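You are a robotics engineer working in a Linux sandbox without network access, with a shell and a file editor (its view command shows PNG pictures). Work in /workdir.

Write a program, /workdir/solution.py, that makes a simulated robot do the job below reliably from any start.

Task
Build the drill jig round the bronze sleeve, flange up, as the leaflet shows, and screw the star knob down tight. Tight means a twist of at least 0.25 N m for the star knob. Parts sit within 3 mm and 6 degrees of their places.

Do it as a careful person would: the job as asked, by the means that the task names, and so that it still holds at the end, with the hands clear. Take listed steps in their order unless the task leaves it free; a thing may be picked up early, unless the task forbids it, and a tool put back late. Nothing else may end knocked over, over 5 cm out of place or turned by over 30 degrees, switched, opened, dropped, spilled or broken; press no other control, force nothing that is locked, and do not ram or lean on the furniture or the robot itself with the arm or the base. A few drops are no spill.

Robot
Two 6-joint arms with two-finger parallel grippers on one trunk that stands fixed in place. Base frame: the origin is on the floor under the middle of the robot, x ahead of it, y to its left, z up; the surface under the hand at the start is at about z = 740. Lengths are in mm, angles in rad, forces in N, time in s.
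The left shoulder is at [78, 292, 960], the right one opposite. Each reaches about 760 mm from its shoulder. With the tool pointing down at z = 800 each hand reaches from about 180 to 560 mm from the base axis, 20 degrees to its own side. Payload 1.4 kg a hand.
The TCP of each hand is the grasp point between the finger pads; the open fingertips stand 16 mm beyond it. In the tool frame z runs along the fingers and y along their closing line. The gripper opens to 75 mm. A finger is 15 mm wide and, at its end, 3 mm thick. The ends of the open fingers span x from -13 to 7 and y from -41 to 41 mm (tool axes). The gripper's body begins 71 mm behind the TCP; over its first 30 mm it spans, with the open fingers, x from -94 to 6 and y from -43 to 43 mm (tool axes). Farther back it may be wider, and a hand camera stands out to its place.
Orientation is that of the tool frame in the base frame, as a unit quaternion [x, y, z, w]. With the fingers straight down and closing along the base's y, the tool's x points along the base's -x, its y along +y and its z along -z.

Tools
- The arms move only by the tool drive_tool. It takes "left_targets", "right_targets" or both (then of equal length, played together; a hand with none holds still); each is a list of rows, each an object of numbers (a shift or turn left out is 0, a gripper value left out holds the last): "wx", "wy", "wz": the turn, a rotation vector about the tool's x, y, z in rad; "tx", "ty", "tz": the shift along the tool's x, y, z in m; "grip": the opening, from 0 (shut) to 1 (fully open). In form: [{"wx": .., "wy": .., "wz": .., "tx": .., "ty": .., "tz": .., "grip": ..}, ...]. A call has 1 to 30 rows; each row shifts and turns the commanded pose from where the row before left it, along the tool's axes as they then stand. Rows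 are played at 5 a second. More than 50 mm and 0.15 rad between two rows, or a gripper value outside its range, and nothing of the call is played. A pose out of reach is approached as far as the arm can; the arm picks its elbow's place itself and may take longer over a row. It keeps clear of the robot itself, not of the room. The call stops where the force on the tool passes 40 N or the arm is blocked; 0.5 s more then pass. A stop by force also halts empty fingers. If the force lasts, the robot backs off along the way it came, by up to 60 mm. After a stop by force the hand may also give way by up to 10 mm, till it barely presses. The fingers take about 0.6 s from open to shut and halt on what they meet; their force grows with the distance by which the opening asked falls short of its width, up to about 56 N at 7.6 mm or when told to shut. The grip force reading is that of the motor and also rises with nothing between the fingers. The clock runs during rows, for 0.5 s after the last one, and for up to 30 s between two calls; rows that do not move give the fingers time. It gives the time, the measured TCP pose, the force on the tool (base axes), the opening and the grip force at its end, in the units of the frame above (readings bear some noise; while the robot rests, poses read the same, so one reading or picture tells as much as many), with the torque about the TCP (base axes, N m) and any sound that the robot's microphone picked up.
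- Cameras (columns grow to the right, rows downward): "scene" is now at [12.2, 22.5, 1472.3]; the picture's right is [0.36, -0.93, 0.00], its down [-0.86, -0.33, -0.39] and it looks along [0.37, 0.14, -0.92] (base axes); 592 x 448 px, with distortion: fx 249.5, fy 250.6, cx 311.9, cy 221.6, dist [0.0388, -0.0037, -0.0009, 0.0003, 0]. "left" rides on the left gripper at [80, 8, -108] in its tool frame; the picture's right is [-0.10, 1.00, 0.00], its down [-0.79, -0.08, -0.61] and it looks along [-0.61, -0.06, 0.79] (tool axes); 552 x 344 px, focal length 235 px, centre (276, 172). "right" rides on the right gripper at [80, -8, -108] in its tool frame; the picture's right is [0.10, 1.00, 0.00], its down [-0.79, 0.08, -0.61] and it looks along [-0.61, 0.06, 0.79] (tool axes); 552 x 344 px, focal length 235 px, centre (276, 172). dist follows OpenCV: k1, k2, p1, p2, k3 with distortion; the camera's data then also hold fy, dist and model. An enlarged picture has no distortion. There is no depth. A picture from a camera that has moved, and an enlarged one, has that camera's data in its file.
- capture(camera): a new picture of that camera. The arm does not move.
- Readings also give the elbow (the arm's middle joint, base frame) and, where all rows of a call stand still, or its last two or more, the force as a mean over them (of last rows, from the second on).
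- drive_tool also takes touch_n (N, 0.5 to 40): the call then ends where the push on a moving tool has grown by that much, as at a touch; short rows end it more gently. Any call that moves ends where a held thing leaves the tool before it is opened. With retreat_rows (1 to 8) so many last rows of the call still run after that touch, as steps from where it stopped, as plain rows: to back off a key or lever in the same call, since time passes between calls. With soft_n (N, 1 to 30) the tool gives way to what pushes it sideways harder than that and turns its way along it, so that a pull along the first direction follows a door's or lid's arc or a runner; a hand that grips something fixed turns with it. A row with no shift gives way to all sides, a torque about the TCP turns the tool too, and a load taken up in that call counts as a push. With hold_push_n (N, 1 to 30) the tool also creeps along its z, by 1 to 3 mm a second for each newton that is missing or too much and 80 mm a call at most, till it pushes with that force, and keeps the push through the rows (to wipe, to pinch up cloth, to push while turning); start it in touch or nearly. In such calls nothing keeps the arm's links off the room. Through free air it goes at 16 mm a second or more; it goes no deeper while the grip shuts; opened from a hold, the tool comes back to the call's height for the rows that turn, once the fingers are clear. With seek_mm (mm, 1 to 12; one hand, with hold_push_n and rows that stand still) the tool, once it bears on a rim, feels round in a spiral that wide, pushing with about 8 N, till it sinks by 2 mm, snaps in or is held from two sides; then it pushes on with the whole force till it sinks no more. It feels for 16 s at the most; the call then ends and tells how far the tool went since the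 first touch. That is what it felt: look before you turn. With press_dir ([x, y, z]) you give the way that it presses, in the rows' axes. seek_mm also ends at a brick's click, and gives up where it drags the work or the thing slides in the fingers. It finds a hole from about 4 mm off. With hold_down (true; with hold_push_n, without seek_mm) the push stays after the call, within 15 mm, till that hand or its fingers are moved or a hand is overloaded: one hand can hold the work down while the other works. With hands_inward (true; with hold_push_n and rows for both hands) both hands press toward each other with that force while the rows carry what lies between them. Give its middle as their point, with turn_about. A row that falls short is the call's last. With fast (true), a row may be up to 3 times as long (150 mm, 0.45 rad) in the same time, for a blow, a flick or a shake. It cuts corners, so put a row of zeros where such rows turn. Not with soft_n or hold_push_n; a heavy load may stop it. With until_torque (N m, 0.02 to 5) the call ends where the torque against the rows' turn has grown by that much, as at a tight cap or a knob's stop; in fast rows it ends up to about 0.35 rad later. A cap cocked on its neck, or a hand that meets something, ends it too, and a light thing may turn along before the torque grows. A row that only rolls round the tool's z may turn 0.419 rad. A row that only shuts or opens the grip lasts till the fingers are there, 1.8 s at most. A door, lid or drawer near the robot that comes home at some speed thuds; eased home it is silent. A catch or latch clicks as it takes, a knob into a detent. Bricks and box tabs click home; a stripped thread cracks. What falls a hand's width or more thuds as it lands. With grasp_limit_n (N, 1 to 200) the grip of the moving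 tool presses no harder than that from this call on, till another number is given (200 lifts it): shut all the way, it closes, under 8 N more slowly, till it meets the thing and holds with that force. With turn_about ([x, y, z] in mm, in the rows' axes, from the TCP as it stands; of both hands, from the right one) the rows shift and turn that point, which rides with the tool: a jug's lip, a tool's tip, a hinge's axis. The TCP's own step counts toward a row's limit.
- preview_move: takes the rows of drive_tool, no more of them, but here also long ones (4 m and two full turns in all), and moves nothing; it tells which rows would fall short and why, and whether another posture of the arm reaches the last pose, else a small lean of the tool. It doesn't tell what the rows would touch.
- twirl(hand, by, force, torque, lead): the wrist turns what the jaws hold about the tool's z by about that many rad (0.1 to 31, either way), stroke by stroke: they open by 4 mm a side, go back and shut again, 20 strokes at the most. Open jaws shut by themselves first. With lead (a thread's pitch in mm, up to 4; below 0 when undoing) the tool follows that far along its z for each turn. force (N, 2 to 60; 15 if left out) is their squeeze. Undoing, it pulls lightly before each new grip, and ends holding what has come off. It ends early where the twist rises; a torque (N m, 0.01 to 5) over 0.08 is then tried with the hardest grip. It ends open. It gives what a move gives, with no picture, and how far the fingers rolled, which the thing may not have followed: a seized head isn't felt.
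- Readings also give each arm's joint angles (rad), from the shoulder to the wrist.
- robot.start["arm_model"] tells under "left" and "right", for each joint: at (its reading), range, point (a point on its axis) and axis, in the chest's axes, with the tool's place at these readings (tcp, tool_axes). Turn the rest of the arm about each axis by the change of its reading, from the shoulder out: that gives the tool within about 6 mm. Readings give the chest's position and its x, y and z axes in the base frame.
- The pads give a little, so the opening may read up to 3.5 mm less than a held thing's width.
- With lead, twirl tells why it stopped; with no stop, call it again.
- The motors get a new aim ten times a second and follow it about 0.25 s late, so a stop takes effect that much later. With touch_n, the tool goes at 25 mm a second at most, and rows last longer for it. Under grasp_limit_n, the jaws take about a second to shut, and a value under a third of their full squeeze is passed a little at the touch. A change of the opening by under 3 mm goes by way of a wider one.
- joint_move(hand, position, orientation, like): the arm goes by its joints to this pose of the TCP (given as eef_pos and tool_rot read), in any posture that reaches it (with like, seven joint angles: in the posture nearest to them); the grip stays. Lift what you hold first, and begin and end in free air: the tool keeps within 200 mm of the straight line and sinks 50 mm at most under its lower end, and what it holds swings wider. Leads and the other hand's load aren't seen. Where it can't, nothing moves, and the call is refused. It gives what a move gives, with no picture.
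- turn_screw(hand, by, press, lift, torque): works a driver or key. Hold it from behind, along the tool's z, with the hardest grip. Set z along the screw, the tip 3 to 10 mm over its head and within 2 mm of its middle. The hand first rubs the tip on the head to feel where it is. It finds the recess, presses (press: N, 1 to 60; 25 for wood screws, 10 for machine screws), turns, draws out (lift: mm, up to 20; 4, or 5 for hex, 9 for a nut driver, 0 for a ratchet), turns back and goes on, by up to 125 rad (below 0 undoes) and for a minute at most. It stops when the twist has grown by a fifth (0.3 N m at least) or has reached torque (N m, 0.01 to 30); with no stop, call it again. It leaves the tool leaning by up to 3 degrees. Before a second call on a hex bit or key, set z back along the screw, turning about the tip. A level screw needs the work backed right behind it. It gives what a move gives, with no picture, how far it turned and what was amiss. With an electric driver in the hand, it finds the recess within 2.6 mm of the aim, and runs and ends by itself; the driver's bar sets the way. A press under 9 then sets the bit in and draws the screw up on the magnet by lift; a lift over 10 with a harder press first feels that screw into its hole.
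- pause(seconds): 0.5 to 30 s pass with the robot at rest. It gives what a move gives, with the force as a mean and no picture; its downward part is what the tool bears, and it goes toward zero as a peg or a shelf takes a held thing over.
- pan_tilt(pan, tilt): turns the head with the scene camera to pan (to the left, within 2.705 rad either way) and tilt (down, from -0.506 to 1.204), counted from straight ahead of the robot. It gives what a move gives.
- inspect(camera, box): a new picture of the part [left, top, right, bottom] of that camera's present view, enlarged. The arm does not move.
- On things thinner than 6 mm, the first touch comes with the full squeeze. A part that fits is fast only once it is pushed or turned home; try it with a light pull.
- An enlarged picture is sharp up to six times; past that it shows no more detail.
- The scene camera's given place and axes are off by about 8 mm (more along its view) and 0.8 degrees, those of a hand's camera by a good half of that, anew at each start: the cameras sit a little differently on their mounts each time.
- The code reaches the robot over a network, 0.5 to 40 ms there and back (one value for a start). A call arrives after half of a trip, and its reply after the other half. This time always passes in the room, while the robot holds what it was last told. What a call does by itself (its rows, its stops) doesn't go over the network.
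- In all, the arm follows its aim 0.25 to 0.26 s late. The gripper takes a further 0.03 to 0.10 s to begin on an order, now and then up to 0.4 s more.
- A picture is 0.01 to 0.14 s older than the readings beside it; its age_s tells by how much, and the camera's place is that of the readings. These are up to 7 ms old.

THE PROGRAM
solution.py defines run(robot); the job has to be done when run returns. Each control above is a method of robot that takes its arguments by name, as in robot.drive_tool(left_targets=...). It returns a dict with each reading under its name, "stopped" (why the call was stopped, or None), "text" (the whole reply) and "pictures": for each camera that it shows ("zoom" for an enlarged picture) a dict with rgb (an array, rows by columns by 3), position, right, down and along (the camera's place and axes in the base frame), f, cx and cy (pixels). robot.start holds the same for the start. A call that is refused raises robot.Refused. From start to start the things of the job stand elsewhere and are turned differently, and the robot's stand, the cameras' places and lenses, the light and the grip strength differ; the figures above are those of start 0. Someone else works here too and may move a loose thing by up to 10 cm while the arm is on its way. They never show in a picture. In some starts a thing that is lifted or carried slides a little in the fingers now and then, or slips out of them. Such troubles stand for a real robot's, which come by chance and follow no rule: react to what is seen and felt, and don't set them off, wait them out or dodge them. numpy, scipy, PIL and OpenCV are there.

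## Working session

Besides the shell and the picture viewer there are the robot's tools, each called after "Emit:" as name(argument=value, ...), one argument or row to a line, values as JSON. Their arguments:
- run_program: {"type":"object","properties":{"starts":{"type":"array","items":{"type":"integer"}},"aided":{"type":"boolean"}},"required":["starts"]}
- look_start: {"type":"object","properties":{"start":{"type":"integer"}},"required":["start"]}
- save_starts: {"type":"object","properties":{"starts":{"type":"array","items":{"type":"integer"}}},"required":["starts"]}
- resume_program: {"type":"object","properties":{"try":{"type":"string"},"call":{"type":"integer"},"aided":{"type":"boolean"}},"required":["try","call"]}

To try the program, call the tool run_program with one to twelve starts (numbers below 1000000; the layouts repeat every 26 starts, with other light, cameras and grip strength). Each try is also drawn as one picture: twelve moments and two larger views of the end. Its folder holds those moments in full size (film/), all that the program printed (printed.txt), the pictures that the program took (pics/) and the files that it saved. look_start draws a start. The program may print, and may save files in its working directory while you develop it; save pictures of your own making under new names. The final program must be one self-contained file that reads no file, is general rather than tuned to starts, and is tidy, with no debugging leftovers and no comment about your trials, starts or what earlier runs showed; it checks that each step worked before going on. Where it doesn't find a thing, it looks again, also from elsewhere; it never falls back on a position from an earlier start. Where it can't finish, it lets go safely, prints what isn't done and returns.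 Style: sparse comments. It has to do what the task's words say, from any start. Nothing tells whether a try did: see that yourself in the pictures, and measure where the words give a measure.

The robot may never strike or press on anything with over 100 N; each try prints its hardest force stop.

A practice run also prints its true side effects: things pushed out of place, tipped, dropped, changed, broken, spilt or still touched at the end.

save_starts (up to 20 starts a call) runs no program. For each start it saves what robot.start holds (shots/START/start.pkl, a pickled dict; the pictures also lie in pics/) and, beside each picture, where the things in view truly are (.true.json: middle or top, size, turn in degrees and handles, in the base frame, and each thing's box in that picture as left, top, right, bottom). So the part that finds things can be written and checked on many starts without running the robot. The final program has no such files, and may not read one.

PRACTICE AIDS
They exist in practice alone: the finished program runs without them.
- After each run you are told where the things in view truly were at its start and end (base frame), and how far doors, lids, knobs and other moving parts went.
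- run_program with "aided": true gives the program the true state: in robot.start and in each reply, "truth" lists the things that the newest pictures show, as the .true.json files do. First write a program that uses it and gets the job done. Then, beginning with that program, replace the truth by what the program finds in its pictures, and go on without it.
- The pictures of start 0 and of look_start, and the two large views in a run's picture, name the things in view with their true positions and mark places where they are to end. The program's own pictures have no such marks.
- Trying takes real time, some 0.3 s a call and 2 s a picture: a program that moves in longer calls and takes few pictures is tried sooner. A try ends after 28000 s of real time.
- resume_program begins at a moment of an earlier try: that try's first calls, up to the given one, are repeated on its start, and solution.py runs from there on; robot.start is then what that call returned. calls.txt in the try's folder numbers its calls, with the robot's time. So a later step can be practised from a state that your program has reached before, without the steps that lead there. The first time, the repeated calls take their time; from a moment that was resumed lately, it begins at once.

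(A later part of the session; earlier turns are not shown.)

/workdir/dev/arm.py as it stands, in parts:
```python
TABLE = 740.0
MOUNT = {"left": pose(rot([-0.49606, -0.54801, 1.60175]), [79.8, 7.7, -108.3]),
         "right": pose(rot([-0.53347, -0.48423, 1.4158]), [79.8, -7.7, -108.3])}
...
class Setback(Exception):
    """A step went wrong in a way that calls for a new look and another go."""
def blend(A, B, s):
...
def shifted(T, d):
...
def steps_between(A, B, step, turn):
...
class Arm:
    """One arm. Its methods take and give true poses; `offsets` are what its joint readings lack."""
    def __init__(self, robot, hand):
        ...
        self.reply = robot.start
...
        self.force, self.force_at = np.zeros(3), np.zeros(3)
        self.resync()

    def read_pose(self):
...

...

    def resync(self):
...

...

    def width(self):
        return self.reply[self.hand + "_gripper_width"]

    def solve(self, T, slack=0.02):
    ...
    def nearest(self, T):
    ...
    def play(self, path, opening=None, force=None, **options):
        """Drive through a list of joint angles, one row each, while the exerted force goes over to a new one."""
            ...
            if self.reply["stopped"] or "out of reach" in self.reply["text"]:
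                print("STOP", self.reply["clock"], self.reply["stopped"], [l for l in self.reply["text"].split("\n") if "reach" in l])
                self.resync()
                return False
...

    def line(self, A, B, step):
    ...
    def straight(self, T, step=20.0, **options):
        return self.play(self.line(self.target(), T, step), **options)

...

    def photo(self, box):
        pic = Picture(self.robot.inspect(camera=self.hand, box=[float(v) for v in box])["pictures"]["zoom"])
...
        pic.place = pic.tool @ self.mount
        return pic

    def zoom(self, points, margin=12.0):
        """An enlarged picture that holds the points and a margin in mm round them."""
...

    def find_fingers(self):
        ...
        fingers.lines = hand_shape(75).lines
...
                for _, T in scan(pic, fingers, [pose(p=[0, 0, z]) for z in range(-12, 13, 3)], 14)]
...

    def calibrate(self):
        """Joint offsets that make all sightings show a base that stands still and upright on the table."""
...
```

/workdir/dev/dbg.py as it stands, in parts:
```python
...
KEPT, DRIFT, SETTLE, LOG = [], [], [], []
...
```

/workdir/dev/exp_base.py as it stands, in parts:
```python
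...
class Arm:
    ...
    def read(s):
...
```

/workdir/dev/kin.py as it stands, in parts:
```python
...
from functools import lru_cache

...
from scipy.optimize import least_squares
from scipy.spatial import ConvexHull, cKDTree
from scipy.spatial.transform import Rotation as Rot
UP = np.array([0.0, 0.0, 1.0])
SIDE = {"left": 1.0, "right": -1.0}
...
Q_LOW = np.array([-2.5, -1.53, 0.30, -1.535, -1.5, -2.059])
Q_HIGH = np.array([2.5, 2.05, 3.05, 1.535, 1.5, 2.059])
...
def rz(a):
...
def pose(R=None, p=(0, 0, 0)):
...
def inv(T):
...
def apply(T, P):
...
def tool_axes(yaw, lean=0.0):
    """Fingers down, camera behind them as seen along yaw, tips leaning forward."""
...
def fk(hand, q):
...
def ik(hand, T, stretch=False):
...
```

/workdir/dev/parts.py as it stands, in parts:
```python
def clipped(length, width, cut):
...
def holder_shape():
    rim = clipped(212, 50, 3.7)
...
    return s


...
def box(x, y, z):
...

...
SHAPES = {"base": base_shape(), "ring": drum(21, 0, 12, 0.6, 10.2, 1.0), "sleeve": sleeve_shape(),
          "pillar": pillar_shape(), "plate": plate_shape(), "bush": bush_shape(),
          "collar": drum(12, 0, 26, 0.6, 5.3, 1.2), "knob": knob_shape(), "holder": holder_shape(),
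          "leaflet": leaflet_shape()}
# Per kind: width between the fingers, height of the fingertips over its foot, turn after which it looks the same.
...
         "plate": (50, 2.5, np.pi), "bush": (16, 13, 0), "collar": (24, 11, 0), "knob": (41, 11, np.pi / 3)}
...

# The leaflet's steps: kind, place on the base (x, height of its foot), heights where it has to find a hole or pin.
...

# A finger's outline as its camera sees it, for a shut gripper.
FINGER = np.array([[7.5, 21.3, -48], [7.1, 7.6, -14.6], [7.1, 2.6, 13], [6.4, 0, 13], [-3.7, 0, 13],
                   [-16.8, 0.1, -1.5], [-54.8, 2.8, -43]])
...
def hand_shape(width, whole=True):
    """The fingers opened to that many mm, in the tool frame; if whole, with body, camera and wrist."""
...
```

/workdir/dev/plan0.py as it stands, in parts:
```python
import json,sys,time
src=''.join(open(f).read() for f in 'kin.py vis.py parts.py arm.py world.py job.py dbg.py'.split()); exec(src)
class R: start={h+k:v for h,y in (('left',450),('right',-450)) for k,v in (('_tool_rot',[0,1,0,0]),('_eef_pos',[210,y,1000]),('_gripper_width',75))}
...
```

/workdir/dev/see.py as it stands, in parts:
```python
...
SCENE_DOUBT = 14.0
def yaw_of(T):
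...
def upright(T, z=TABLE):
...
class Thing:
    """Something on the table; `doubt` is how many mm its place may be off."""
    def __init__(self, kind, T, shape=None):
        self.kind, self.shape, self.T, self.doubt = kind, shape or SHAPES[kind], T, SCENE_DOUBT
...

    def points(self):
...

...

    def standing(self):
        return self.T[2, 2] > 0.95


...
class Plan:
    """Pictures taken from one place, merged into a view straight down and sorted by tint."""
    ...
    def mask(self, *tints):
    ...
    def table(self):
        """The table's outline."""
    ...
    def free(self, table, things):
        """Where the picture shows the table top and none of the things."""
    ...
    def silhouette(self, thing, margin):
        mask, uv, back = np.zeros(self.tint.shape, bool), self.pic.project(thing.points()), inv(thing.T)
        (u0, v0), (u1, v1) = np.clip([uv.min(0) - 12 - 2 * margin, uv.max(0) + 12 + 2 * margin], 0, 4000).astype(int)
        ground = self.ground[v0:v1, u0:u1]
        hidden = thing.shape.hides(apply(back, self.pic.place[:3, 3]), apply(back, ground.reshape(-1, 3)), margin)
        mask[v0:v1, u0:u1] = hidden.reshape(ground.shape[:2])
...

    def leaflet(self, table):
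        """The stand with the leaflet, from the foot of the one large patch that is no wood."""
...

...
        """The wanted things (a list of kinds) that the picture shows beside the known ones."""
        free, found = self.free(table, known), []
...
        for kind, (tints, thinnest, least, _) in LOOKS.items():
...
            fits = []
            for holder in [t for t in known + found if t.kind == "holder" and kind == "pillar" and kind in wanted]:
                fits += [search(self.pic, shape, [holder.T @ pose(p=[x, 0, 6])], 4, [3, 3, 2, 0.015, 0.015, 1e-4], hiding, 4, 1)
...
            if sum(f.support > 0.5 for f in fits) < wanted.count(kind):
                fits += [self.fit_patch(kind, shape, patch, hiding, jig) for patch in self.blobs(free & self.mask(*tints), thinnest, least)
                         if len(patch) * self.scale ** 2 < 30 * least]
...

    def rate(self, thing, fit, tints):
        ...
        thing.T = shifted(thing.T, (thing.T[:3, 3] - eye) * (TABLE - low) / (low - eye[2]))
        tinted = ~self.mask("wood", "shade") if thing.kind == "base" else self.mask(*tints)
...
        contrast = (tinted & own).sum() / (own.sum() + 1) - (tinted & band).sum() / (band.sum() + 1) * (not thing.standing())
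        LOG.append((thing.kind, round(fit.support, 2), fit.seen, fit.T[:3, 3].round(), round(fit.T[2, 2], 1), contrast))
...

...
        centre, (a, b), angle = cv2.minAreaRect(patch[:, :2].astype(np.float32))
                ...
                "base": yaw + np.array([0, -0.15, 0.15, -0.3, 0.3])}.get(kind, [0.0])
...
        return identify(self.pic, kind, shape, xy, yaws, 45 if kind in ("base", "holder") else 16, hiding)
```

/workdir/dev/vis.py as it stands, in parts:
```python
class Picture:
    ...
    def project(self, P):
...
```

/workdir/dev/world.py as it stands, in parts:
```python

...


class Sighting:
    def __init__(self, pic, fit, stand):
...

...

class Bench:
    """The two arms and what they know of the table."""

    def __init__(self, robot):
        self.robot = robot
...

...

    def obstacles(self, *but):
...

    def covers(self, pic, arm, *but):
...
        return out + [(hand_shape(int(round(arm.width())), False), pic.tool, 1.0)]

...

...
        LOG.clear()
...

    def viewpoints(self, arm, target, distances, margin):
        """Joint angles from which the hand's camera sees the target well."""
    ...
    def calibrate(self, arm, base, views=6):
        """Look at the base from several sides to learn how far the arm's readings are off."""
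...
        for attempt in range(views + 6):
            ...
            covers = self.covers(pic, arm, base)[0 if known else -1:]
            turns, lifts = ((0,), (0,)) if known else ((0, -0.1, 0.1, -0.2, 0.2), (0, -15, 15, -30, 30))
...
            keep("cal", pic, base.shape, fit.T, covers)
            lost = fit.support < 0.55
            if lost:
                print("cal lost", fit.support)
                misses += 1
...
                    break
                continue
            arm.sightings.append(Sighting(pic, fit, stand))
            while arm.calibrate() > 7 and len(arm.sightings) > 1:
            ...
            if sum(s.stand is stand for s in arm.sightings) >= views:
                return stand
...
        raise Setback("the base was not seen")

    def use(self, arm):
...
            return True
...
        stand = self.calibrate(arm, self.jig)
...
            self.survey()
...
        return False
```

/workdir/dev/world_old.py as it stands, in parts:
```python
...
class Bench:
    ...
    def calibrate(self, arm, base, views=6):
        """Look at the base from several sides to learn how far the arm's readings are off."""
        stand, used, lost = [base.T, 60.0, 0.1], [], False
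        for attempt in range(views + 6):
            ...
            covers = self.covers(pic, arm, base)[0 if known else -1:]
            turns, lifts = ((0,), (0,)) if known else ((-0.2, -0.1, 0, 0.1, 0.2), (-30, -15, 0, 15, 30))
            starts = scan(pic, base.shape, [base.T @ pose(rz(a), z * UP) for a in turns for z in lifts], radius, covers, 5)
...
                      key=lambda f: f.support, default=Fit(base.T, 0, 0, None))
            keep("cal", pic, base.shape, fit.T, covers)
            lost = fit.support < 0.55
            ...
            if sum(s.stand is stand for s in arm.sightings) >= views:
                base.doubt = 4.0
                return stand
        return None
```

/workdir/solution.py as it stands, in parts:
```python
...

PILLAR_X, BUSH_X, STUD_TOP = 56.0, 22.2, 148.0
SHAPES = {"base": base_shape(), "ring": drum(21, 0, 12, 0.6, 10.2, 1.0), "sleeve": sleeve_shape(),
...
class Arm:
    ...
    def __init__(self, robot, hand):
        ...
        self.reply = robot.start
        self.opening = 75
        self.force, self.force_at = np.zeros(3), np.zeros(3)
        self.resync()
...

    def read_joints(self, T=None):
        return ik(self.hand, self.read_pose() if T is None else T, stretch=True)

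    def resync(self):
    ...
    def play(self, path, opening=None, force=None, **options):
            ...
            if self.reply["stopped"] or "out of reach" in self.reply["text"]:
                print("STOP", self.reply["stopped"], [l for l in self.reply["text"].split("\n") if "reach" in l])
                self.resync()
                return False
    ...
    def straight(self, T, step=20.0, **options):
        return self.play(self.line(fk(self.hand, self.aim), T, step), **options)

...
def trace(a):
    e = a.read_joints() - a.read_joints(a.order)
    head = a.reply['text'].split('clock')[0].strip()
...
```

```bash
cd /workdir/dev; cp job.py job_old.py; cp world.py world_old.py; python3 - <<'E'
s=open('arm.py').read()
old=s[s.index('    def photo(self'):s.index('    def zoom(self')]
s=s.replace(old,'''    def photo(self, box):
        pic = Picture(self.robot.inspect(camera=self.hand, box=[float(v) for v in box])["pictures"]["zoom"])
        pic.joints, pic.tool = self.read_joints(), self.pose()
        pic.place = pic.tool @ self.mount
        return pic

''')
s=s.replace('''    def read_joints(self, T=None):
        return ik(self.hand, self.read_pose() if T is None else T, stretch=True)
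''','''    def read_joints(self):
        return ik(self.hand, self.read_pose(), stretch=True)
''')
s=s.replace("        self.opening = 75\n","        self.opening, self.load = 75, None\n")
s=s.replace('''    def width(self):''','''    def target(self):
        return fk(self.hand, self.aim)

    def width(self):''')
s=s.replace("self.line(fk(self.hand, self.aim),","self.line(self.target(),")
s=s.replace('''        fits = [fit_shape(pic, fingers, T, [4, 4, 4, 0.004, 0.004, 0.004], reach=10, prior=np.eye(4))''','''        fits = [fit_shape(pic, fingers, T, [4, 4, 4, 0.004, 0.004, 0.004], reach=10, prior=np.eye(4))''')
s=s.replace('''print("STOP", self.reply["stopped"], [l for l in self.reply["text"].split("\\n") if "reach" in l])''','''print("STOP", self.reply["clock"], self.reply["stopped"], [l for l in self.reply["text"].split("\\n") if "reach" in l])''')
open('arm.py','w').write(s)

s=open('parts.py').read()
s=s.replace('''    rim = clipped(212, 50, 3.7)
    return Shape(20).slab(rim, 0, 18.5).outline(rim, 18.5).outline(rim, 1.5, 0.5)
''','''    rim = clipped(212, 50, 3.7)
    s = Shape(20).slab(rim, 0, 18.5).outline(rim, 18.5).outline(rim, 1.5, 0.5)
    for x in HOLDER_X:
        s.circle(6.5, 20, 1, (x, 0))
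    return s
''')
s=s.replace("PILLAR_X, BUSH_X, STUD_TOP = 56.0, 22.2, 148.0","PILLAR_X, BUSH_X, STUD_TOP, HOLDER_X = 56.0, 22.2, 148.0, (-84, -28, 28, 84)")
s=s.replace('''
# A finger's outline''','''# Per kind: width between the fingers, height of the fingertips over its foot, turn after which it looks the same.
GRIPS = {"base": (19, 68, 0), "ring": (42, 2.5, 0), "sleeve": (58, 47, 0), "pillar": (21, 62, 0),
         "plate": (50, 2.5, np.pi), "bush": (16, 13, 0), "collar": (24, 11, 0), "knob": (41, 11, np.pi / 3)}
WEIGHTS = {"base": 22.0, "ring": 1.0, "sleeve": 5.1, "pillar": 2.3, "plate": 2.2, "bush": 0.2, "collar": 0.7, "knob": 0.3}

# The leaflet's steps: kind, place on the base (x, height of its foot), heights where it has to find a hole or pin.
Step = namedtuple("Step", "kind x seat entries")
STEPS = [Step("ring", 0, 20, (STUD_TOP, 90)), Step("sleeve", 0, 32, (STUD_TOP, 90)),
         Step("pillar", PILLAR_X, 6, (20,)), Step("pillar", -PILLAR_X, 6, (20,)),
         Step("plate", 0, 94, (STUD_TOP, 107)), Step("bush", BUSH_X, 95, (106,)), Step("bush", -BUSH_X, 95, (106,)),
         Step("collar", 0, 106, (STUD_TOP,)), Step("knob", 0, 132, (STUD_TOP,))]

# A finger's outline''')
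open('parts.py','w').write(s)
s=open('kin.py').read()
s=s.replace("from functools import lru_cache","from collections import namedtuple\nfrom functools import lru_cache").replace("import ConvexHull","import ConvexHull, cKDTree")
open('kin.py','w').write(s)

s=open('see.py').read()
s=s.replace("T, SCENE_DOUBT\n","T, SCENE_DOUBT\n        self.width, self.tips, self.period = GRIPS.get(kind, (0, 0, np.pi))\n")
s=s.replace('''    def standing(self):''','''    def level(self):
        """Its pose without the small tilt that a fit leaves."""
        return upright(self.T, self.T[2, 3]) if self.standing() else self.T

    def standing(self):''')
s=s.replace("for x in (-84, -28, 28, 84)]","for x in HOLDER_X]")
s=s.replace("def things(self, table, known, wanted, jig_shape, covers=()):","def things(self, table, known, wanted, jig, hands):")
s=s.replace("free, found = self.free(table, known), []","free, found = self.free(table, known), []\n        for hand in hands:\n            free &= ~self.silhouette(hand, 20.0)")
s=s.replace('''            shape = jig_shape if kind == "base" else SHAPES[kind]
            hiding = [(t.shape, t.T, 1.0) for t in known + found] + list(covers)
''','''            shape = jig.shape if kind == "base" and jig else SHAPES[kind]
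            hiding = [(t.shape, t.T, 1.0) for t in known + found + hands]
''')
s=s.replace("self.fit_patch(kind, shape, patch, hiding)","self.fit_patch(kind, shape, patch, hiding, jig)").replace("def fit_patch(self, kind, shape, patch, hiding):","def fit_patch(self, kind, shape, patch, hiding, jig):")
s=s.replace('''        if kind == "base" and len(shape.bodies) > len(SHAPES["base"].bodies):
            yaws = np.arange(0, 6.28, 0.13)
''','''        if kind == "base" and jig:
            yaws = yaw_of(jig.T) + np.arange(-1.5, 1.51, 0.125)
''')
s=s.replace("        tinted, own, near = self.mask(*tints), self.silhouette(thing, -1.0), self.silhouette(thing, 7.0)\n        band = near & ~self.silhouette(thing, 2.0)\n",
"        tinted = ~self.mask(\"wood\", \"shade\") if thing.kind == \"base\" else self.mask(*tints)\n        own, band = self.silhouette(thing, -1.0), self.silhouette(thing, 7.0) & ~self.silhouette(thing, 2.0)\n")
s=s.replace("np.maximum([uv.min(0) - 12, uv.max(0) + 12], 0)","np.clip([uv.min(0) - 12 - 2 * margin, uv.max(0) + 12 + 2 * margin], 0, 4000)")
s=s.replace('''        ground = self.ground[v0:v1, u0:u1]
        hidden =''','''        ground = self.ground[v0:v1, u0:u1]
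        hidden =''')
open('see.py','w').write(s)

s=open('world.py').read()
a=s.index('class Bench:'); b=s.index('    def viewpoints(self')
s=s[:a]+'''class Bench:
    """The two arms and what they know of the table."""

    def __init__(self, robot):
        self.robot = robot
        self.arms = [Arm(robot, hand) for hand in SIDE]
        self.things, self.fitted = [], []
        self.table = self.jig = self.busy = None

    def of_kind(self, kind):
        return [t for t in self.things if t.kind == kind]

    def obstacles(self, *but):
        """Points on all things; one that has gone astray may be anywhere near."""
        around = [np.zeros(3)] + [rz(a)[:, 0] * r for r in (50, 100) for a in np.arange(0, 6.2, np.pi / 4)]
        return np.vstack([np.zeros((0, 3))] + [t.points() + d for t in self.things if t not in but
                                               for d in (around if t.doubt == ASTRAY else around[:1])])

    def covers(self, pic, arm, *but):
        out = [(t.shape, t.T, 0.5 + t.doubt / 4) for t in self.things if t not in but and t.doubt < ASTRAY]
        if arm.load and arm.load.thing not in but:
            out.append((arm.load.thing.shape, pic.tool @ arm.load.grasp, 1.0))
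        return out + [(hand_shape(int(round(arm.width())), False), pic.tool, 1.0)]

    def missing(self):
        kinds = ["base", "holder"] + [step.kind for step in STEPS[len(self.fitted):]]
        for thing in self.things:
            if thing.kind in kinds:
                kinds.remove(thing.kind)
        return kinds

    def take_stock(self, pics, **view):
        """Add the missing things that these pictures show."""
        plan = Plan(pics, **view)
        if self.table is None:
            self.table = plan.table()
            self.things += plan.leaflet(self.table)
        hands = [Thing("hand", arm.pose(), hand_shape(75)) for arm in self.arms]
        LOG.clear()
        for thing in plan.things(self.table, self.things, self.missing(), self.jig, hands):
            if thing.kind == "base" and self.jig:
                self.jig.T, self.jig.doubt = thing.T, thing.doubt
            self.jig = self.jig or (thing if thing.kind == "base" else None)
            self.things.append(self.jig if thing.kind == "base" else thing)
        show_stock(self, plan)

    def survey(self, pan=0.1, anew=True):
        """Look over the table with the head's camera."""
        for arm in self.arms:
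            self.park(arm)
        if anew:
            self.things = self.of_kind("leaflet")
        self.robot.pan_tilt(pan=pan, tilt=1.0)
        whole = Picture(self.robot.capture(camera="scene")["pictures"]["scene"])
        boxes = [[10, 10, *(whole.size - 10)]] if self.table is None else []
        for x in ((160, 480), (460, 820)):
            for y in ((-600, -240), (-260, 70), (50, 380), (360, 720)):
                uv = np.clip(whole.project(box(x, y, [TABLE])), 0, whole.size)
                boxes += [[*uv.min(0), *uv.max(0)]] if np.ptp(uv, axis=0).min() > 20 else []
        self.take_stock([Picture(self.robot.inspect(camera="scene", box=[float(v) for v in b])["pictures"]["zoom"]) for b in boxes])

    def hunt(self, kind):
        """Look for a missing thing again, with the head turned and then with the hands' cameras."""
        for pan in (0.1, 0.7, -0.5):
            if not self.of_kind(kind):
                self.survey(pan, anew=False)
        for arm in self.arms:
            for bearing, reach in ((-0.6, 520), (0.0, 520), (0.6, 520), (-0.7, 330), (0.3, 330)):
                target = np.r_[arm.shoulder + reach * rz(bearing * SIDE[arm.hand])[:2, 0], TABLE]
                q = next(self.viewpoints(arm, target, (380, 450), 50), None)
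                if q is not None and not self.of_kind(kind):
                    self.switch(arm)
                    self.travel(arm, fk(arm.hand, q))
                    pics = [arm.photo([u, v, u + 290, v + 180]) for u in (0, 262) for v in (0, 110)]
                    self.take_stock(pics, low=target[:2] - 300, high=target[:2] + 300)
        if not self.of_kind(kind):
            raise Setback(f"the {kind} is nowhere to be seen")

    def switch(self, arm):
        """Only one arm works over the table at a time."""
        if self.busy not in (None, arm):
            self.park(self.busy)
            for thing in self.things:
                thing.doubt = max(thing.doubt, SCENE_DOUBT)
        self.busy = arm

    def travel(self, arm, goal):
        """Take the hand to goal on the lowest way that keeps clear of everything."""
        points, end = self.obstacles(), arm.nearest(goal)
        load = arm.load and (arm.load.thing.shape, arm.load.grasp)
        margin = 22.0 if arm.sightings else 45.0
        A, B = arm.target(), fk(arm.hand, end)

        def room(T):
            return clearance(T, max(arm.width(), arm.opening), points, load, TABLE + 12)

        ends = [(T[:3, 3], room(T) - 1.5) for T in (A, B)]
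        best = None
        for level in TABLE + np.array([0, 60, 85, 110, 140, 170, 200, 240, 280, 330]):
            up, down = (arm.line(T, shifted(T, UP * max(level - T[2, 3], 0)), 20) for T in (A, B))
            n = max(steps_between(fk(arm.hand, up[-1]), fk(arm.hand, down[-1]), 28, 0.11),
                    int(np.abs(up[-1] - down[-1]).max() / 0.1))
            path = up + list(np.linspace(up[-1], down[-1], n + 1)) + down[::-1] + [end]
            poses = [fk(arm.hand, q) for q in path]
            spare = min(room(T) - min([margin] + [r + 0.15 * np.linalg.norm(T[:3, 3] - p) for p, r in ends])
                        for U, V in zip([A] + poses, poses) for T in (blend(U, V, 0.5), V))
            spare = min(spare, min(map(arm.trunk_room, path)) + 8)
            if best is None or spare > best[0] + 0.5:
                best = spare, path
            if spare >= 0:
                break
        if best[0] < 0: print("tight travel", round(best[0], 1))
        if not arm.play(best[1]) and arm.reply["stopped"]:
            raise Setback("the hand met something on its way")

    def park(self, arm):
        side = SIDE[arm.hand]
        rest = pose(tool_axes(0.8 * side, 0.1), [215, 520 * side, 1000])
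        if np.linalg.norm(arm.target()[:3, 3] - rest[:3, 3]) > 30:
            self.travel(arm, rest)

'''+s[b:]
s=s.replace('class Sighting:','ASTRAY = 100.0\n\n\nclass Sighting:')
s=s.replace('''            starts = scan(pic, base.shape, [base.T @ pose(rz(a), z * UP) for a in turns for z in lifts], radius, covers, 5)
            fit = max((fit_shape(pic, base.shape, T, [20, 20, 20, 0.08, 0.08, 0.08], covers, 12) for _, T in starts),
                      key=lambda f: f.support, default=Fit(base.T, 0, 0, None))
''','''            poses = [base.T @ pose(rz(a), z * UP) for a in turns for z in lifts]
            fit = search(pic, base.shape, poses, radius, [20, 20, 20, 0.08, 0.08, 0.08], covers, 12, 5)
''')
s=s.replace("((-0.2, -0.1, 0, 0.1, 0.2), (-30, -15, 0, 15, 30))","((0, -0.1, 0.1, -0.2, 0.2), (0, -15, 15, -30, 30))")
s=s.replace('''            if lost:
                print("cal lost", fit.support)
                continue
''','''            if lost:
                print("cal lost", fit.support)
                misses += 1
                if misses > 2:
                    break
                continue
''').replace("stand, used, lost = [base.T, 60.0, 0.1], [], False","stand, used, lost, misses = [base.T, 60.0, 0.1], [], False, 0")
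s=s.replace('''                base.doubt = 4.0
                return stand
        return None
''','''                return stand
        arm.sightings, base.doubt = [], ASTRAY
        raise Setback("the base was not seen")

    def use(self, arm):
        """Make this the working arm; tells whether it was ready for work."""
        self.switch(arm)
        if arm.sightings:
            return True
        surveyed = self.jig.T
        stand = self.calibrate(arm, self.jig)
        D = inv(surveyed) @ self.jig.T
        if np.hypot(*D[:2, 3]) > 45 or abs(yaw_of(D)) > 0.1:
            self.survey()
            surveyed = self.jig.T
        stand[:] = surveyed, 7.0, 0.02
        print("calibrated", arm.calibrate(), np.degrees(arm.offsets))
        self.jig.T, self.jig.doubt = upright(surveyed), SCENE_DOUBT
        return False
''')
open('world.py','w').write(s)
E
cat > plan.py <<'E'


PINCH = np.array([1.0, 0.0, 7.0])
LEANS = np.radians([10, 0, -13, 20, 28, 36, 44, 50])
KNOB_REACH = 405.0
Way = namedtuple("Way", "cost arm lean yaw")
Move = namedtuple("Move", "cost thing arm lean yaw spot")


def grasp_for(thing, lean):
    """The upright part's pose in the tool frame."""
    R = tool_axes(0, lean)
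    drop = -((np.array([[7, 0, 15], [-3.7, 0, 15]]) - PINCH) @ R.T)[:, 2].min()
    return inv(pose(R, (thing.tips + drop) * UP - R @ PINCH))


def gape(thing):
    return min(thing.width + 22, 75)


def cheapest(options):
    return min((o for o in options if o[0] < np.inf), key=lambda o: o[0], default=None)


def swept(thing, shift):
    """The sides (normal and offset) of the area that a sliding thing passes over."""
    foot = thing.points()[:, :2]
    return ConvexHull(np.vstack([foot, foot + shift[:2]])).equations


def gap_to(area, points):
    return (points[:, :2] @ area[:, :2].T + area[:, 2]).max(1).min()


class Planner(Bench):
    """Weighs the ways to take, carry and fit the parts."""

    def strain(self, arm, thing, places, grasp, others, fixture=None):
        """The cost of holding a part at each of these poses, infinite if the arm cannot."""
        tools, joints = [P @ inv(grasp) for P in places], []
        for T in tools:
            joints.append(arm.solve(T))
            if joints[-1] is None:
                return np.inf
        joints = np.array(joints)
        cost = 5 * max(0, 1.0 - joints[:, 2].min()) + 0.15 * np.abs(joints[:, 5]).max() ** 2
        cost += 6 * max(0, 0.12 - min((joints - Q_LOW).min(), (Q_HIGH - joints).min()))
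        opening = min(thing.width + 16, 75) if fixture else gape(thing)
        room = min(clearance(T, opening, others) for T in tools)
        low = min(apply(T, hand_shape(75).skin[-24:])[:, 2].min() for T in tools) - TABLE
        own = clearance(tools[0], opening, apply(places[0], thing.shape.skin))
        tight = min(clearance(T, w, fixture.points()) for T in tools for w in (thing.width, opening - 7)) if fixture else 10
        if min(room - 2, low - 6, own - 1, tight - 3.5) < 0:
            return np.inf
        if fixture:
            eye = apply(inv(fixture.T) @ tools[-1], MOUNT[arm.hand][:3, 3])
            cost += 5 * fixture.shape.hides(eye, apply(inv(fixture.T) @ places[-1], thing.shape.skin[::3]), 1.0).mean()
        return cost + 0.15 * max(0, 20 - room) + 0.4 * max(0, 9 - tight)

    def nearby(self, xy, *but):
        points = self.obstacles(*but)
        return points[np.hypot(*(points[:, :2] - xy[:2]).T) < 330]

    def best_pick(self, arm, thing, lean, T=None, shifts=None, but=()):
        """The best way to take a part that stands at T; its yaw is counted from the part's own."""
        T = thing.level() if T is None else T
        grasp, others = grasp_for(thing, lean), self.nearby(T[:3, 3], thing, *but)
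        shifts = [0 * UP, (22 if thing.kind == "pillar" else 8) * UP] if shifts is None else shifts
        ways = [Way(self.strain(arm, thing, [shifted(T @ pose(rz(yaw)), d) for d in shifts], grasp, others), arm, lean, yaw)
                for yaw in np.arange(0, 6.28, thing.period or np.pi / 12)]
        return min(ways, key=lambda w: w.cost)

    def best_fit(self, arm, thing, grasp, step, fixture):
        """Cost and yaw, counted from the fixture's, of the best way to bring a held part to its seat."""
        heights = np.linspace(step.seat, step.entries[0] + 10, 2 + int((step.entries[0] - step.seat) / 40))
        others = self.nearby(fixture.T[:3, 3], thing, fixture)
        turns = (0, -0.5, -1.0, -1.5) if step.kind == "knob" else (0,)
        return min((self.strain(arm, thing, [fixture.level() @ pose(rz(yaw + a), [step.x, 0, z]) for a in turns for z in heights],
                                grasp, others, fixture), yaw)
                   for yaw in np.arange(0, 6.28, np.pi if step.kind == "plate" else np.pi / 12))

    def ways_to_fit(self, thing, step):
        ways, easy = [], 0.55 if step.kind == "pillar" else 0.36
        for arm in self.arms:
            for lean in (0.0,) if step.kind == "knob" else LEANS if step.kind == "pillar" else LEANS[:5]:
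                cost, yaw = self.best_fit(arm, thing, grasp_for(thing, lean), step, self.jig)
                cost += abs(lean - 0.15) + 6 * max(0, lean - easy) + 0.5 * (arm is not self.busy) + 1.0 * (not arm.sightings)
                ways += [Way(cost, arm, lean, yaw)] if cost < np.inf else []
        return sorted(ways, key=lambda w: w.cost)

    def spots(self, thing, arm, lean, keep_off=None):
        """Free places on the table within the arm's easy reach, each with a rough cost."""
        radius = min(np.hypot(*thing.shape.skin[:, :2].T).max(), 45)
        grid = np.array([(x, y, TABLE) for x in range(270, 600, 25) for y in range(-550, 560, 25)], float)
        room = cKDTree(self.obstacles(thing)[:, :2]).query(grid[:, :2])[0] - radius
        rim = np.array([cv2.pointPolygonTest(self.table, (p[0], p[1]), True) for p in grid]) - radius
        reach = np.hypot(*(grid[:, :2] - arm.shoulder).T)
        cost = np.maximum(np.abs(reach - 340 - 160 * lean) - 50, 0) / 50 + np.maximum(70 - room, 0) / 20
        cost += np.maximum(80 - rim, 0) / 40 + np.hypot(*(grid - thing.T[:3, 3])[:, :2].T) / 500
        return [(c, p) for c, p, r, e in zip(cost, grid, room, rim) if r > 22 and e > 35
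                and (keep_off is None or gap_to(keep_off, p[None]) > radius + 45)]

    def ways_to_place(self, arm, thing, grasp, spot):
        """Cost and pose of each way to stand the held part on a spot."""
        others, ways = self.nearby(spot, thing), []
        for yaw in np.arange(0, 6.28, np.pi / 12):
            T = pose(rz(yaw), spot)
            cost = self.strain(arm, thing, [T, shifted(T, 22 * UP)], grasp, others)
            if cost < np.inf and thing.shape.distance(apply(inv(T), others)) > 18:
                ways.append((cost, T))
        return sorted(ways, key=lambda w: w[0])

    def best_ferry(self, thing, arms, sequels, keep_off=None):
        """The best move of a part to a spot from which one of the sequels (ways to fit it) can take it."""
        picks = [self.best_pick(arm, thing, lean) for arm in arms for lean in LEANS]
        picks = sorted((w._replace(cost=w.cost + abs(w.lean - 0.15) + (not w.arm.sightings)) for w in picks), key=lambda w: w.cost)
        moves = []
        for pick in [w for w in picks[:3] if w.cost < np.inf]:
            def rough(spot):
                return spot[0] + min((w.cost + max(abs(np.hypot(*(spot[1][:2] - w.arm.shoulder)) - 340 - 160 * w.lean) - 50, 0) / 40
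                                      for w in sequels), default=0)

            for cost, spot in sorted(self.spots(thing, pick.arm, pick.lean, keep_off), key=rough)[:7]:
                ways = self.ways_to_place(pick.arm, thing, grasp_for(thing, pick.lean), spot)
                for placing, T in ways[:12 if thing.kind == "plate" else 1]:
                    then = min((w.cost + self.best_pick(w.arm, thing, w.lean, T).cost for w in sequels[:3]), default=0)
                    moves.append(Move(3 + pick.cost + 0.5 * cost + placing + then, thing, pick.arm, pick.lean, pick.yaw, T))
        return cheapest(moves)

    def best_move(self, step, things, arms):
        """Straight to the jig if that is easy enough, else by way of a spot where the part can be taken anew."""
        ways = self.ways_to_fit(things[0], step)
        moves = [Move(w.cost + self.best_pick(w.arm, t, w.lean).cost, t, w.arm, w.lean, w.yaw, None)
                 for t in things for w in ways if w.arm in arms]
        if ways and step.kind != "pillar" and min((m.cost for m in moves), default=np.inf) > 4 + ways[0].cost:
            moves += filter(None, (self.best_ferry(t, arms, ways) for t in things))
        return cheapest(moves)

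    def blockers(self, thing, shift):
        here, area = swept(thing, 0 * UP), swept(thing, shift)
        return [t for t in self.things if t is not thing and gap_to(area, t.points()) < min(18, gap_to(here, t.points()) - 2)]

    def pillars_fit(self):
        """Whether an arm can take each pillar straight to its hole, since they cannot be stood on the table."""
        steps = [step for step in STEPS[len(self.fitted):] if step.kind == "pillar"]
        pillars = [t for t in self.of_kind("pillar") if t.standing()]
        pillars.sort(key=lambda t: -min(np.hypot(*(t.T[:2, 3] - arm.shoulder)) for arm in self.arms))
        moves = [self.best_move(step, pillars[:1], self.arms) for step in steps if pillars]
        return all(move and move.cost < 9 for move in moves)

    def jig_in_reach(self):
        reach = min(np.hypot(*(self.jig.T[:2, 3] - arm.shoulder)) for arm in self.arms)
        return 230 < reach < KNOB_REACH + 15 * self.slid and self.jig.T[0, 3] > 270 and self.pillars_fit()

    def best_slide(self):
        """Where to slide the jig: the shift, the way to hold it and the things that are in the way."""
        jig, start, options = self.jig, self.jig.T, []
        for x in range(300, 480, 20):
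            for y in range(-400, 401, 20):
                shift = np.array([x - start[0, 3], y - start[1, 3], 0])
                near, far = sorted(np.hypot(*([x, y] - arm.shoulder)) for arm in self.arms)
                if not 280 < near < KNOB_REACH - 20 or np.linalg.norm(shift) > 400:
                    continue
                rim = min(cv2.pointPolygonTest(self.table, (p[0], p[1]), True) for p in apply(start, box((-80, 80), (-45, 45), [0])) + shift)
                blockers = self.blockers(jig, shift)
                if rim > 20 and not any(t.kind in ("holder", "pillar", "leaflet") for t in blockers):
                    room = gap_to(swept(Thing("base", shifted(start, shift)), 0 * UP), self.obstacles(jig, *blockers))
                    cost = np.linalg.norm(shift) / 100 + 2.5 * len(blockers) + max(near - 350, 0) / 40 + max(far - 540, 0) / 100
                    options.append((cost + max(35 - room, 0) / 15, shift, blockers))
        tried = []
        for _, shift, blockers in sorted(options, key=lambda o: o[0]):
            if len(tried) > 12 or any(np.linalg.norm(shift - other) < 35 for other in tried):
                continue
            tried.append(shift)
            shifts = np.linspace(0 * UP, shift, 2 + int(np.linalg.norm(shift) / 60))
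            way = cheapest(w._replace(cost=w.cost + abs(w.lean - 0.15) + (not arm.sightings)) for arm in self.arms for lean in LEANS
                           for w in [self.best_pick(arm, jig, lean, shifts=shifts, but=blockers)])
            jig.T, things = shifted(start, shift), self.things
            self.things = [t for t in things if t not in blockers]
            fits = way and self.pillars_fit()
            jig.T, self.things = start, things
            if fits:
                return shift, way, blockers
        return None
E
echo kin.py vis.py parts.py arm.py see.py world.py plan.py dbg.py > files.txt
cat > plan1.py <<'E'
exec(open('off.py').read())
def make(k):
    j=Planner(R); j.slid=False; p=Plan(load(k)); j.table=p.table(); lf=p.leaflet(j.table)
    j.things=lf+p.things(j.table,lf,j.missing(),None,[]); j.jig=j.of_kind('base')[0]
    return j
import os
for k in map(int,sys.argv[1:]):
    f=f'lay{k}.pkl'
    if not os.path.exists(f):
        j=make(k); pickle.dump((j.table,[(t.kind,t.T) for t in j.things]),open(f,'wb'))
    j=Planner(R); j.slid=False; j.table,th=pickle.load(open(f,'rb')); j.things=[Thing(*a) for a in th]; j.jig=j.of_kind('base')[0]
    for a in j.arms: a.sightings=[1]
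    t0=time.time(); out=[]
    ok=j.jig_in_reach()
    if not ok:
        s=j.best_slide()
        if s is None: print(k,'NO SLIDE'); continue
        out.append('SLIDE %s by %s %s %d c%.1f blockers %s (%.0fs)'%(j.jig.T[:2,3].round(),s[0][:2].round(),s[1].arm.hand,np.degrees(s[1].lean),s[1].cost,[t.kind for t in s[2]],time.time()-t0))
        for t in s[2]:
            m=j.best_ferry(t,j.arms,[],swept(j.jig,s[0])); out.append('clear %s %s'%(t.kind,m and '%s%d->%s'%(m.arm.hand[0],np.degrees(m.lean),m.spot[:2,3])))
            if m: t.T=m.spot
        j.jig.T=shifted(j.jig.T,s[0])
    for step in STEPS:
        for n in range(3):
            t0=time.time(); m=j.best_move(step,j.of_kind(step.kind),j.arms)
            if m is None: out.append(step.kind+' IMPOSSIBLE'); m=Move(0,j.of_kind(step.kind)[0],j.busy,0,0,None); break
            out.append('%s %s%d c%.1f%s (%.0fs)'%(step.kind,m.arm.hand[0],round(np.degrees(m.lean)),m.cost,'' if m.spot is None else ' ->%s'%m.spot[:2,3],time.time()-t0)); j.busy=m.arm
            if m.spot is None: break
            m.thing.T=m.spot
        j.things.remove(m.thing); j.fitted.append(step); j.jig.shape=Shape(120).add(j.jig.shape,(0,0,0)).add(m.thing.shape,(step.x,0,step.seat))
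    print(k,'; '.join(out),flush=True)
E
sed -i 's/^    e = a.read_joints() - a.read_joints(a.order)/    e = a.read_joints() - ik(a.hand, a.order, True)/; s/a.read_joints(a.order)/ik(a.hand, a.order, True)/' dbg.py
export OMP_NUM_THREADS=1 OPENBLAS_NUM_THREADS=1; python3 plan1.py 1 2 3 4 5 6 > o2.txt 2>&1 & python3 plan1.py 7 8 9 10 11 12; wait; cat o2.txt
```

```text
7 SLIDE [455.  90.] by [-75.  10.] left 10 c0.0 blockers [] (4s); ring r-13 c5.0 (1s); sleeve l10 c0.5 (1s); pillar l50 c4.1 (2s); pillar r20 c0.7 (2s); plate IMPOSSIBLE; bush IMPOSSIBLE; bush IMPOSSIBLE; collar r28 c2.5 (1s); knob r10 c4.4 ->[395. -75.] (2s); knob l0 c1.2 (0s)
8 ring l-13 c2.9 (1s); sleeve l10 c0.0 (1s); pillar l36 c1.4 (1s); pillar r28 c0.8 (2s); plate l28 c4.5 (0s); bush IMPOSSIBLE; bush IMPOSSIBLE; collar l28 c3.6 (1s); knob r44 c4.8 ->[370. -25.] (2s); knob l0 c0.8 (0s)
9 ring l-13 c3.1 (1s); sleeve l20 c0.2 (1s); pillar l36 c1.5 (2s); pillar r20 c0.9 (2s); plate l20 c9.6 ->[320. -50.] (2s); plate r-13 c5.0 (0s); bush IMPOSSIBLE; bush IMPOSSIBLE; collar r-13 c2.8 (1s); knob r10 c4.3 ->[345. -75.] (2s); knob l0 c0.9 (0s)
10 SLIDE [473. 260.] by [-73. -40.] left 10 c0.0 blockers [] (2s); ring l-13 c3.1 (1s); sleeve l10 c0.0 (1s); pillar l28 c0.3 (1s); pillar l36 c3.3 (1s); plate l20 c2.3 (0s); bush IMPOSSIBLE; bush r10 c6.0 ->[270.   0.] (3s); bush l-13 c3.1 (1s); collar l10 c1.1 (1s); knob r28 c4.0 ->[295.   0.] (2s); knob l0 c0.7 (0s)
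11 SLIDE [465. 183.] by [-85. -23.] left 10 c0.0 blockers [] (3s); ring l-13 c2.9 (1s); sleeve l10 c0.0 (1s); pillar l36 c1.1 (1s); pillar l36 c2.5 (1s); plate l50 c8.7 ->[470. 475.] (2s); plate l10 c2.1 (0s); bush IMPOSSIBLE; bush IMPOSSIBLE; collar l10 c0.8 (1s); knob l0 c0.6 (0s)
12 ring l-13 c3.6 (1s); sleeve l10 c0.0 (1s); pillar l36 c1.4 (1s); pillar r20 c0.7 (1s); plate l10 c3.7 (0s); bush IMPOSSIBLE; bush IMPOSSIBLE; collar l28 c2.5 (1s); knob r44 c4.8 ->[395. -50.] (2s); knob l0 c1.0 (0s)
1 ring l-13 c2.8 (1s); sleeve l10 c0.0 (1s); pillar r28 c2.7 (2s); pillar r10 c1.0 (1s); plate IMPOSSIBLE; bush IMPOSSIBLE; bush IMPOSSIBLE; collar l10 c1.6 (1s); knob l0 c1.8 (0s)
2 ring l28 c7.0 ->[370. -50.] (3s); ring r-13 c3.0 (1s); sleeve r28 c2.7 (1s); pillar r0 c0.3 (2s); pillar r0 c0.4 (1s); plate l10 c6.0 ->[370. 125.] (5s); plate r20 c3.1 (0s); bush IMPOSSIBLE; bush r-13 c4.1 (0s); collar r28 c2.8 (1s); knob r0 c0.3 (0s)
3 SLIDE [447. 113.] by [-87.   7.] left 10 c0.0 blockers [] (4s); ring l-13 c3.0 (1s); sleeve l10 c0.0 (1s); pillar l28 c1.5 (1s); pillar r-13 c1.7 (1s); plate l20 c3.1 (0s); bush IMPOSSIBLE; bush IMPOSSIBLE; collar l10 c0.9 (1s); knob l0 c0.2 (0s)
4 SLIDE [572.   4.] by [-212.  116.] left 36 c0.5 blockers ['plate'] (3s); clear plate l10->[470. 375.]; ring l-13 c3.2 (1s); sleeve l10 c0.0 (1s); pillar r28 c2.2 (1s); pillar r36 c2.7 (1s); plate l20 c2.7 (0s); bush IMPOSSIBLE; bush IMPOSSIBLE; collar r28 c3.1 (1s); knob r10 c4.0 ->[370. -25.] (1s); knob l0 c0.7 (0s)
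5 SLIDE [647. 199.] by [-227.  101.] left 36 c0.5 blockers ['sleeve'] (2s); clear sleeve l20->[495. 450.]; ring l-13 c5.8 (1s); sleeve l10 c0.0 (1s); pillar l36 c1.1 (1s); pillar l28 c1.6 (1s); plate IMPOSSIBLE; bush IMPOSSIBLE; bush IMPOSSIBLE; collar l10 c1.8 (1s); knob l0 c0.7 (0s)
6 SLIDE [545. 237.] by [-125.   23.] left 20 c0.2 blockers ['knob'] (3s); clear knob l10->[370. 475.]; ring l-13 c3.4 (1s); sleeve l10 c0.0 (1s); pillar l36 c2.7 (1s); pillar r44 c2.4 (1s); plate IMPOSSIBLE; bush IMPOSSIBLE; bush IMPOSSIBLE; collar l-13 c2.0 (1s); knob l0 c0.2 (0s)
```

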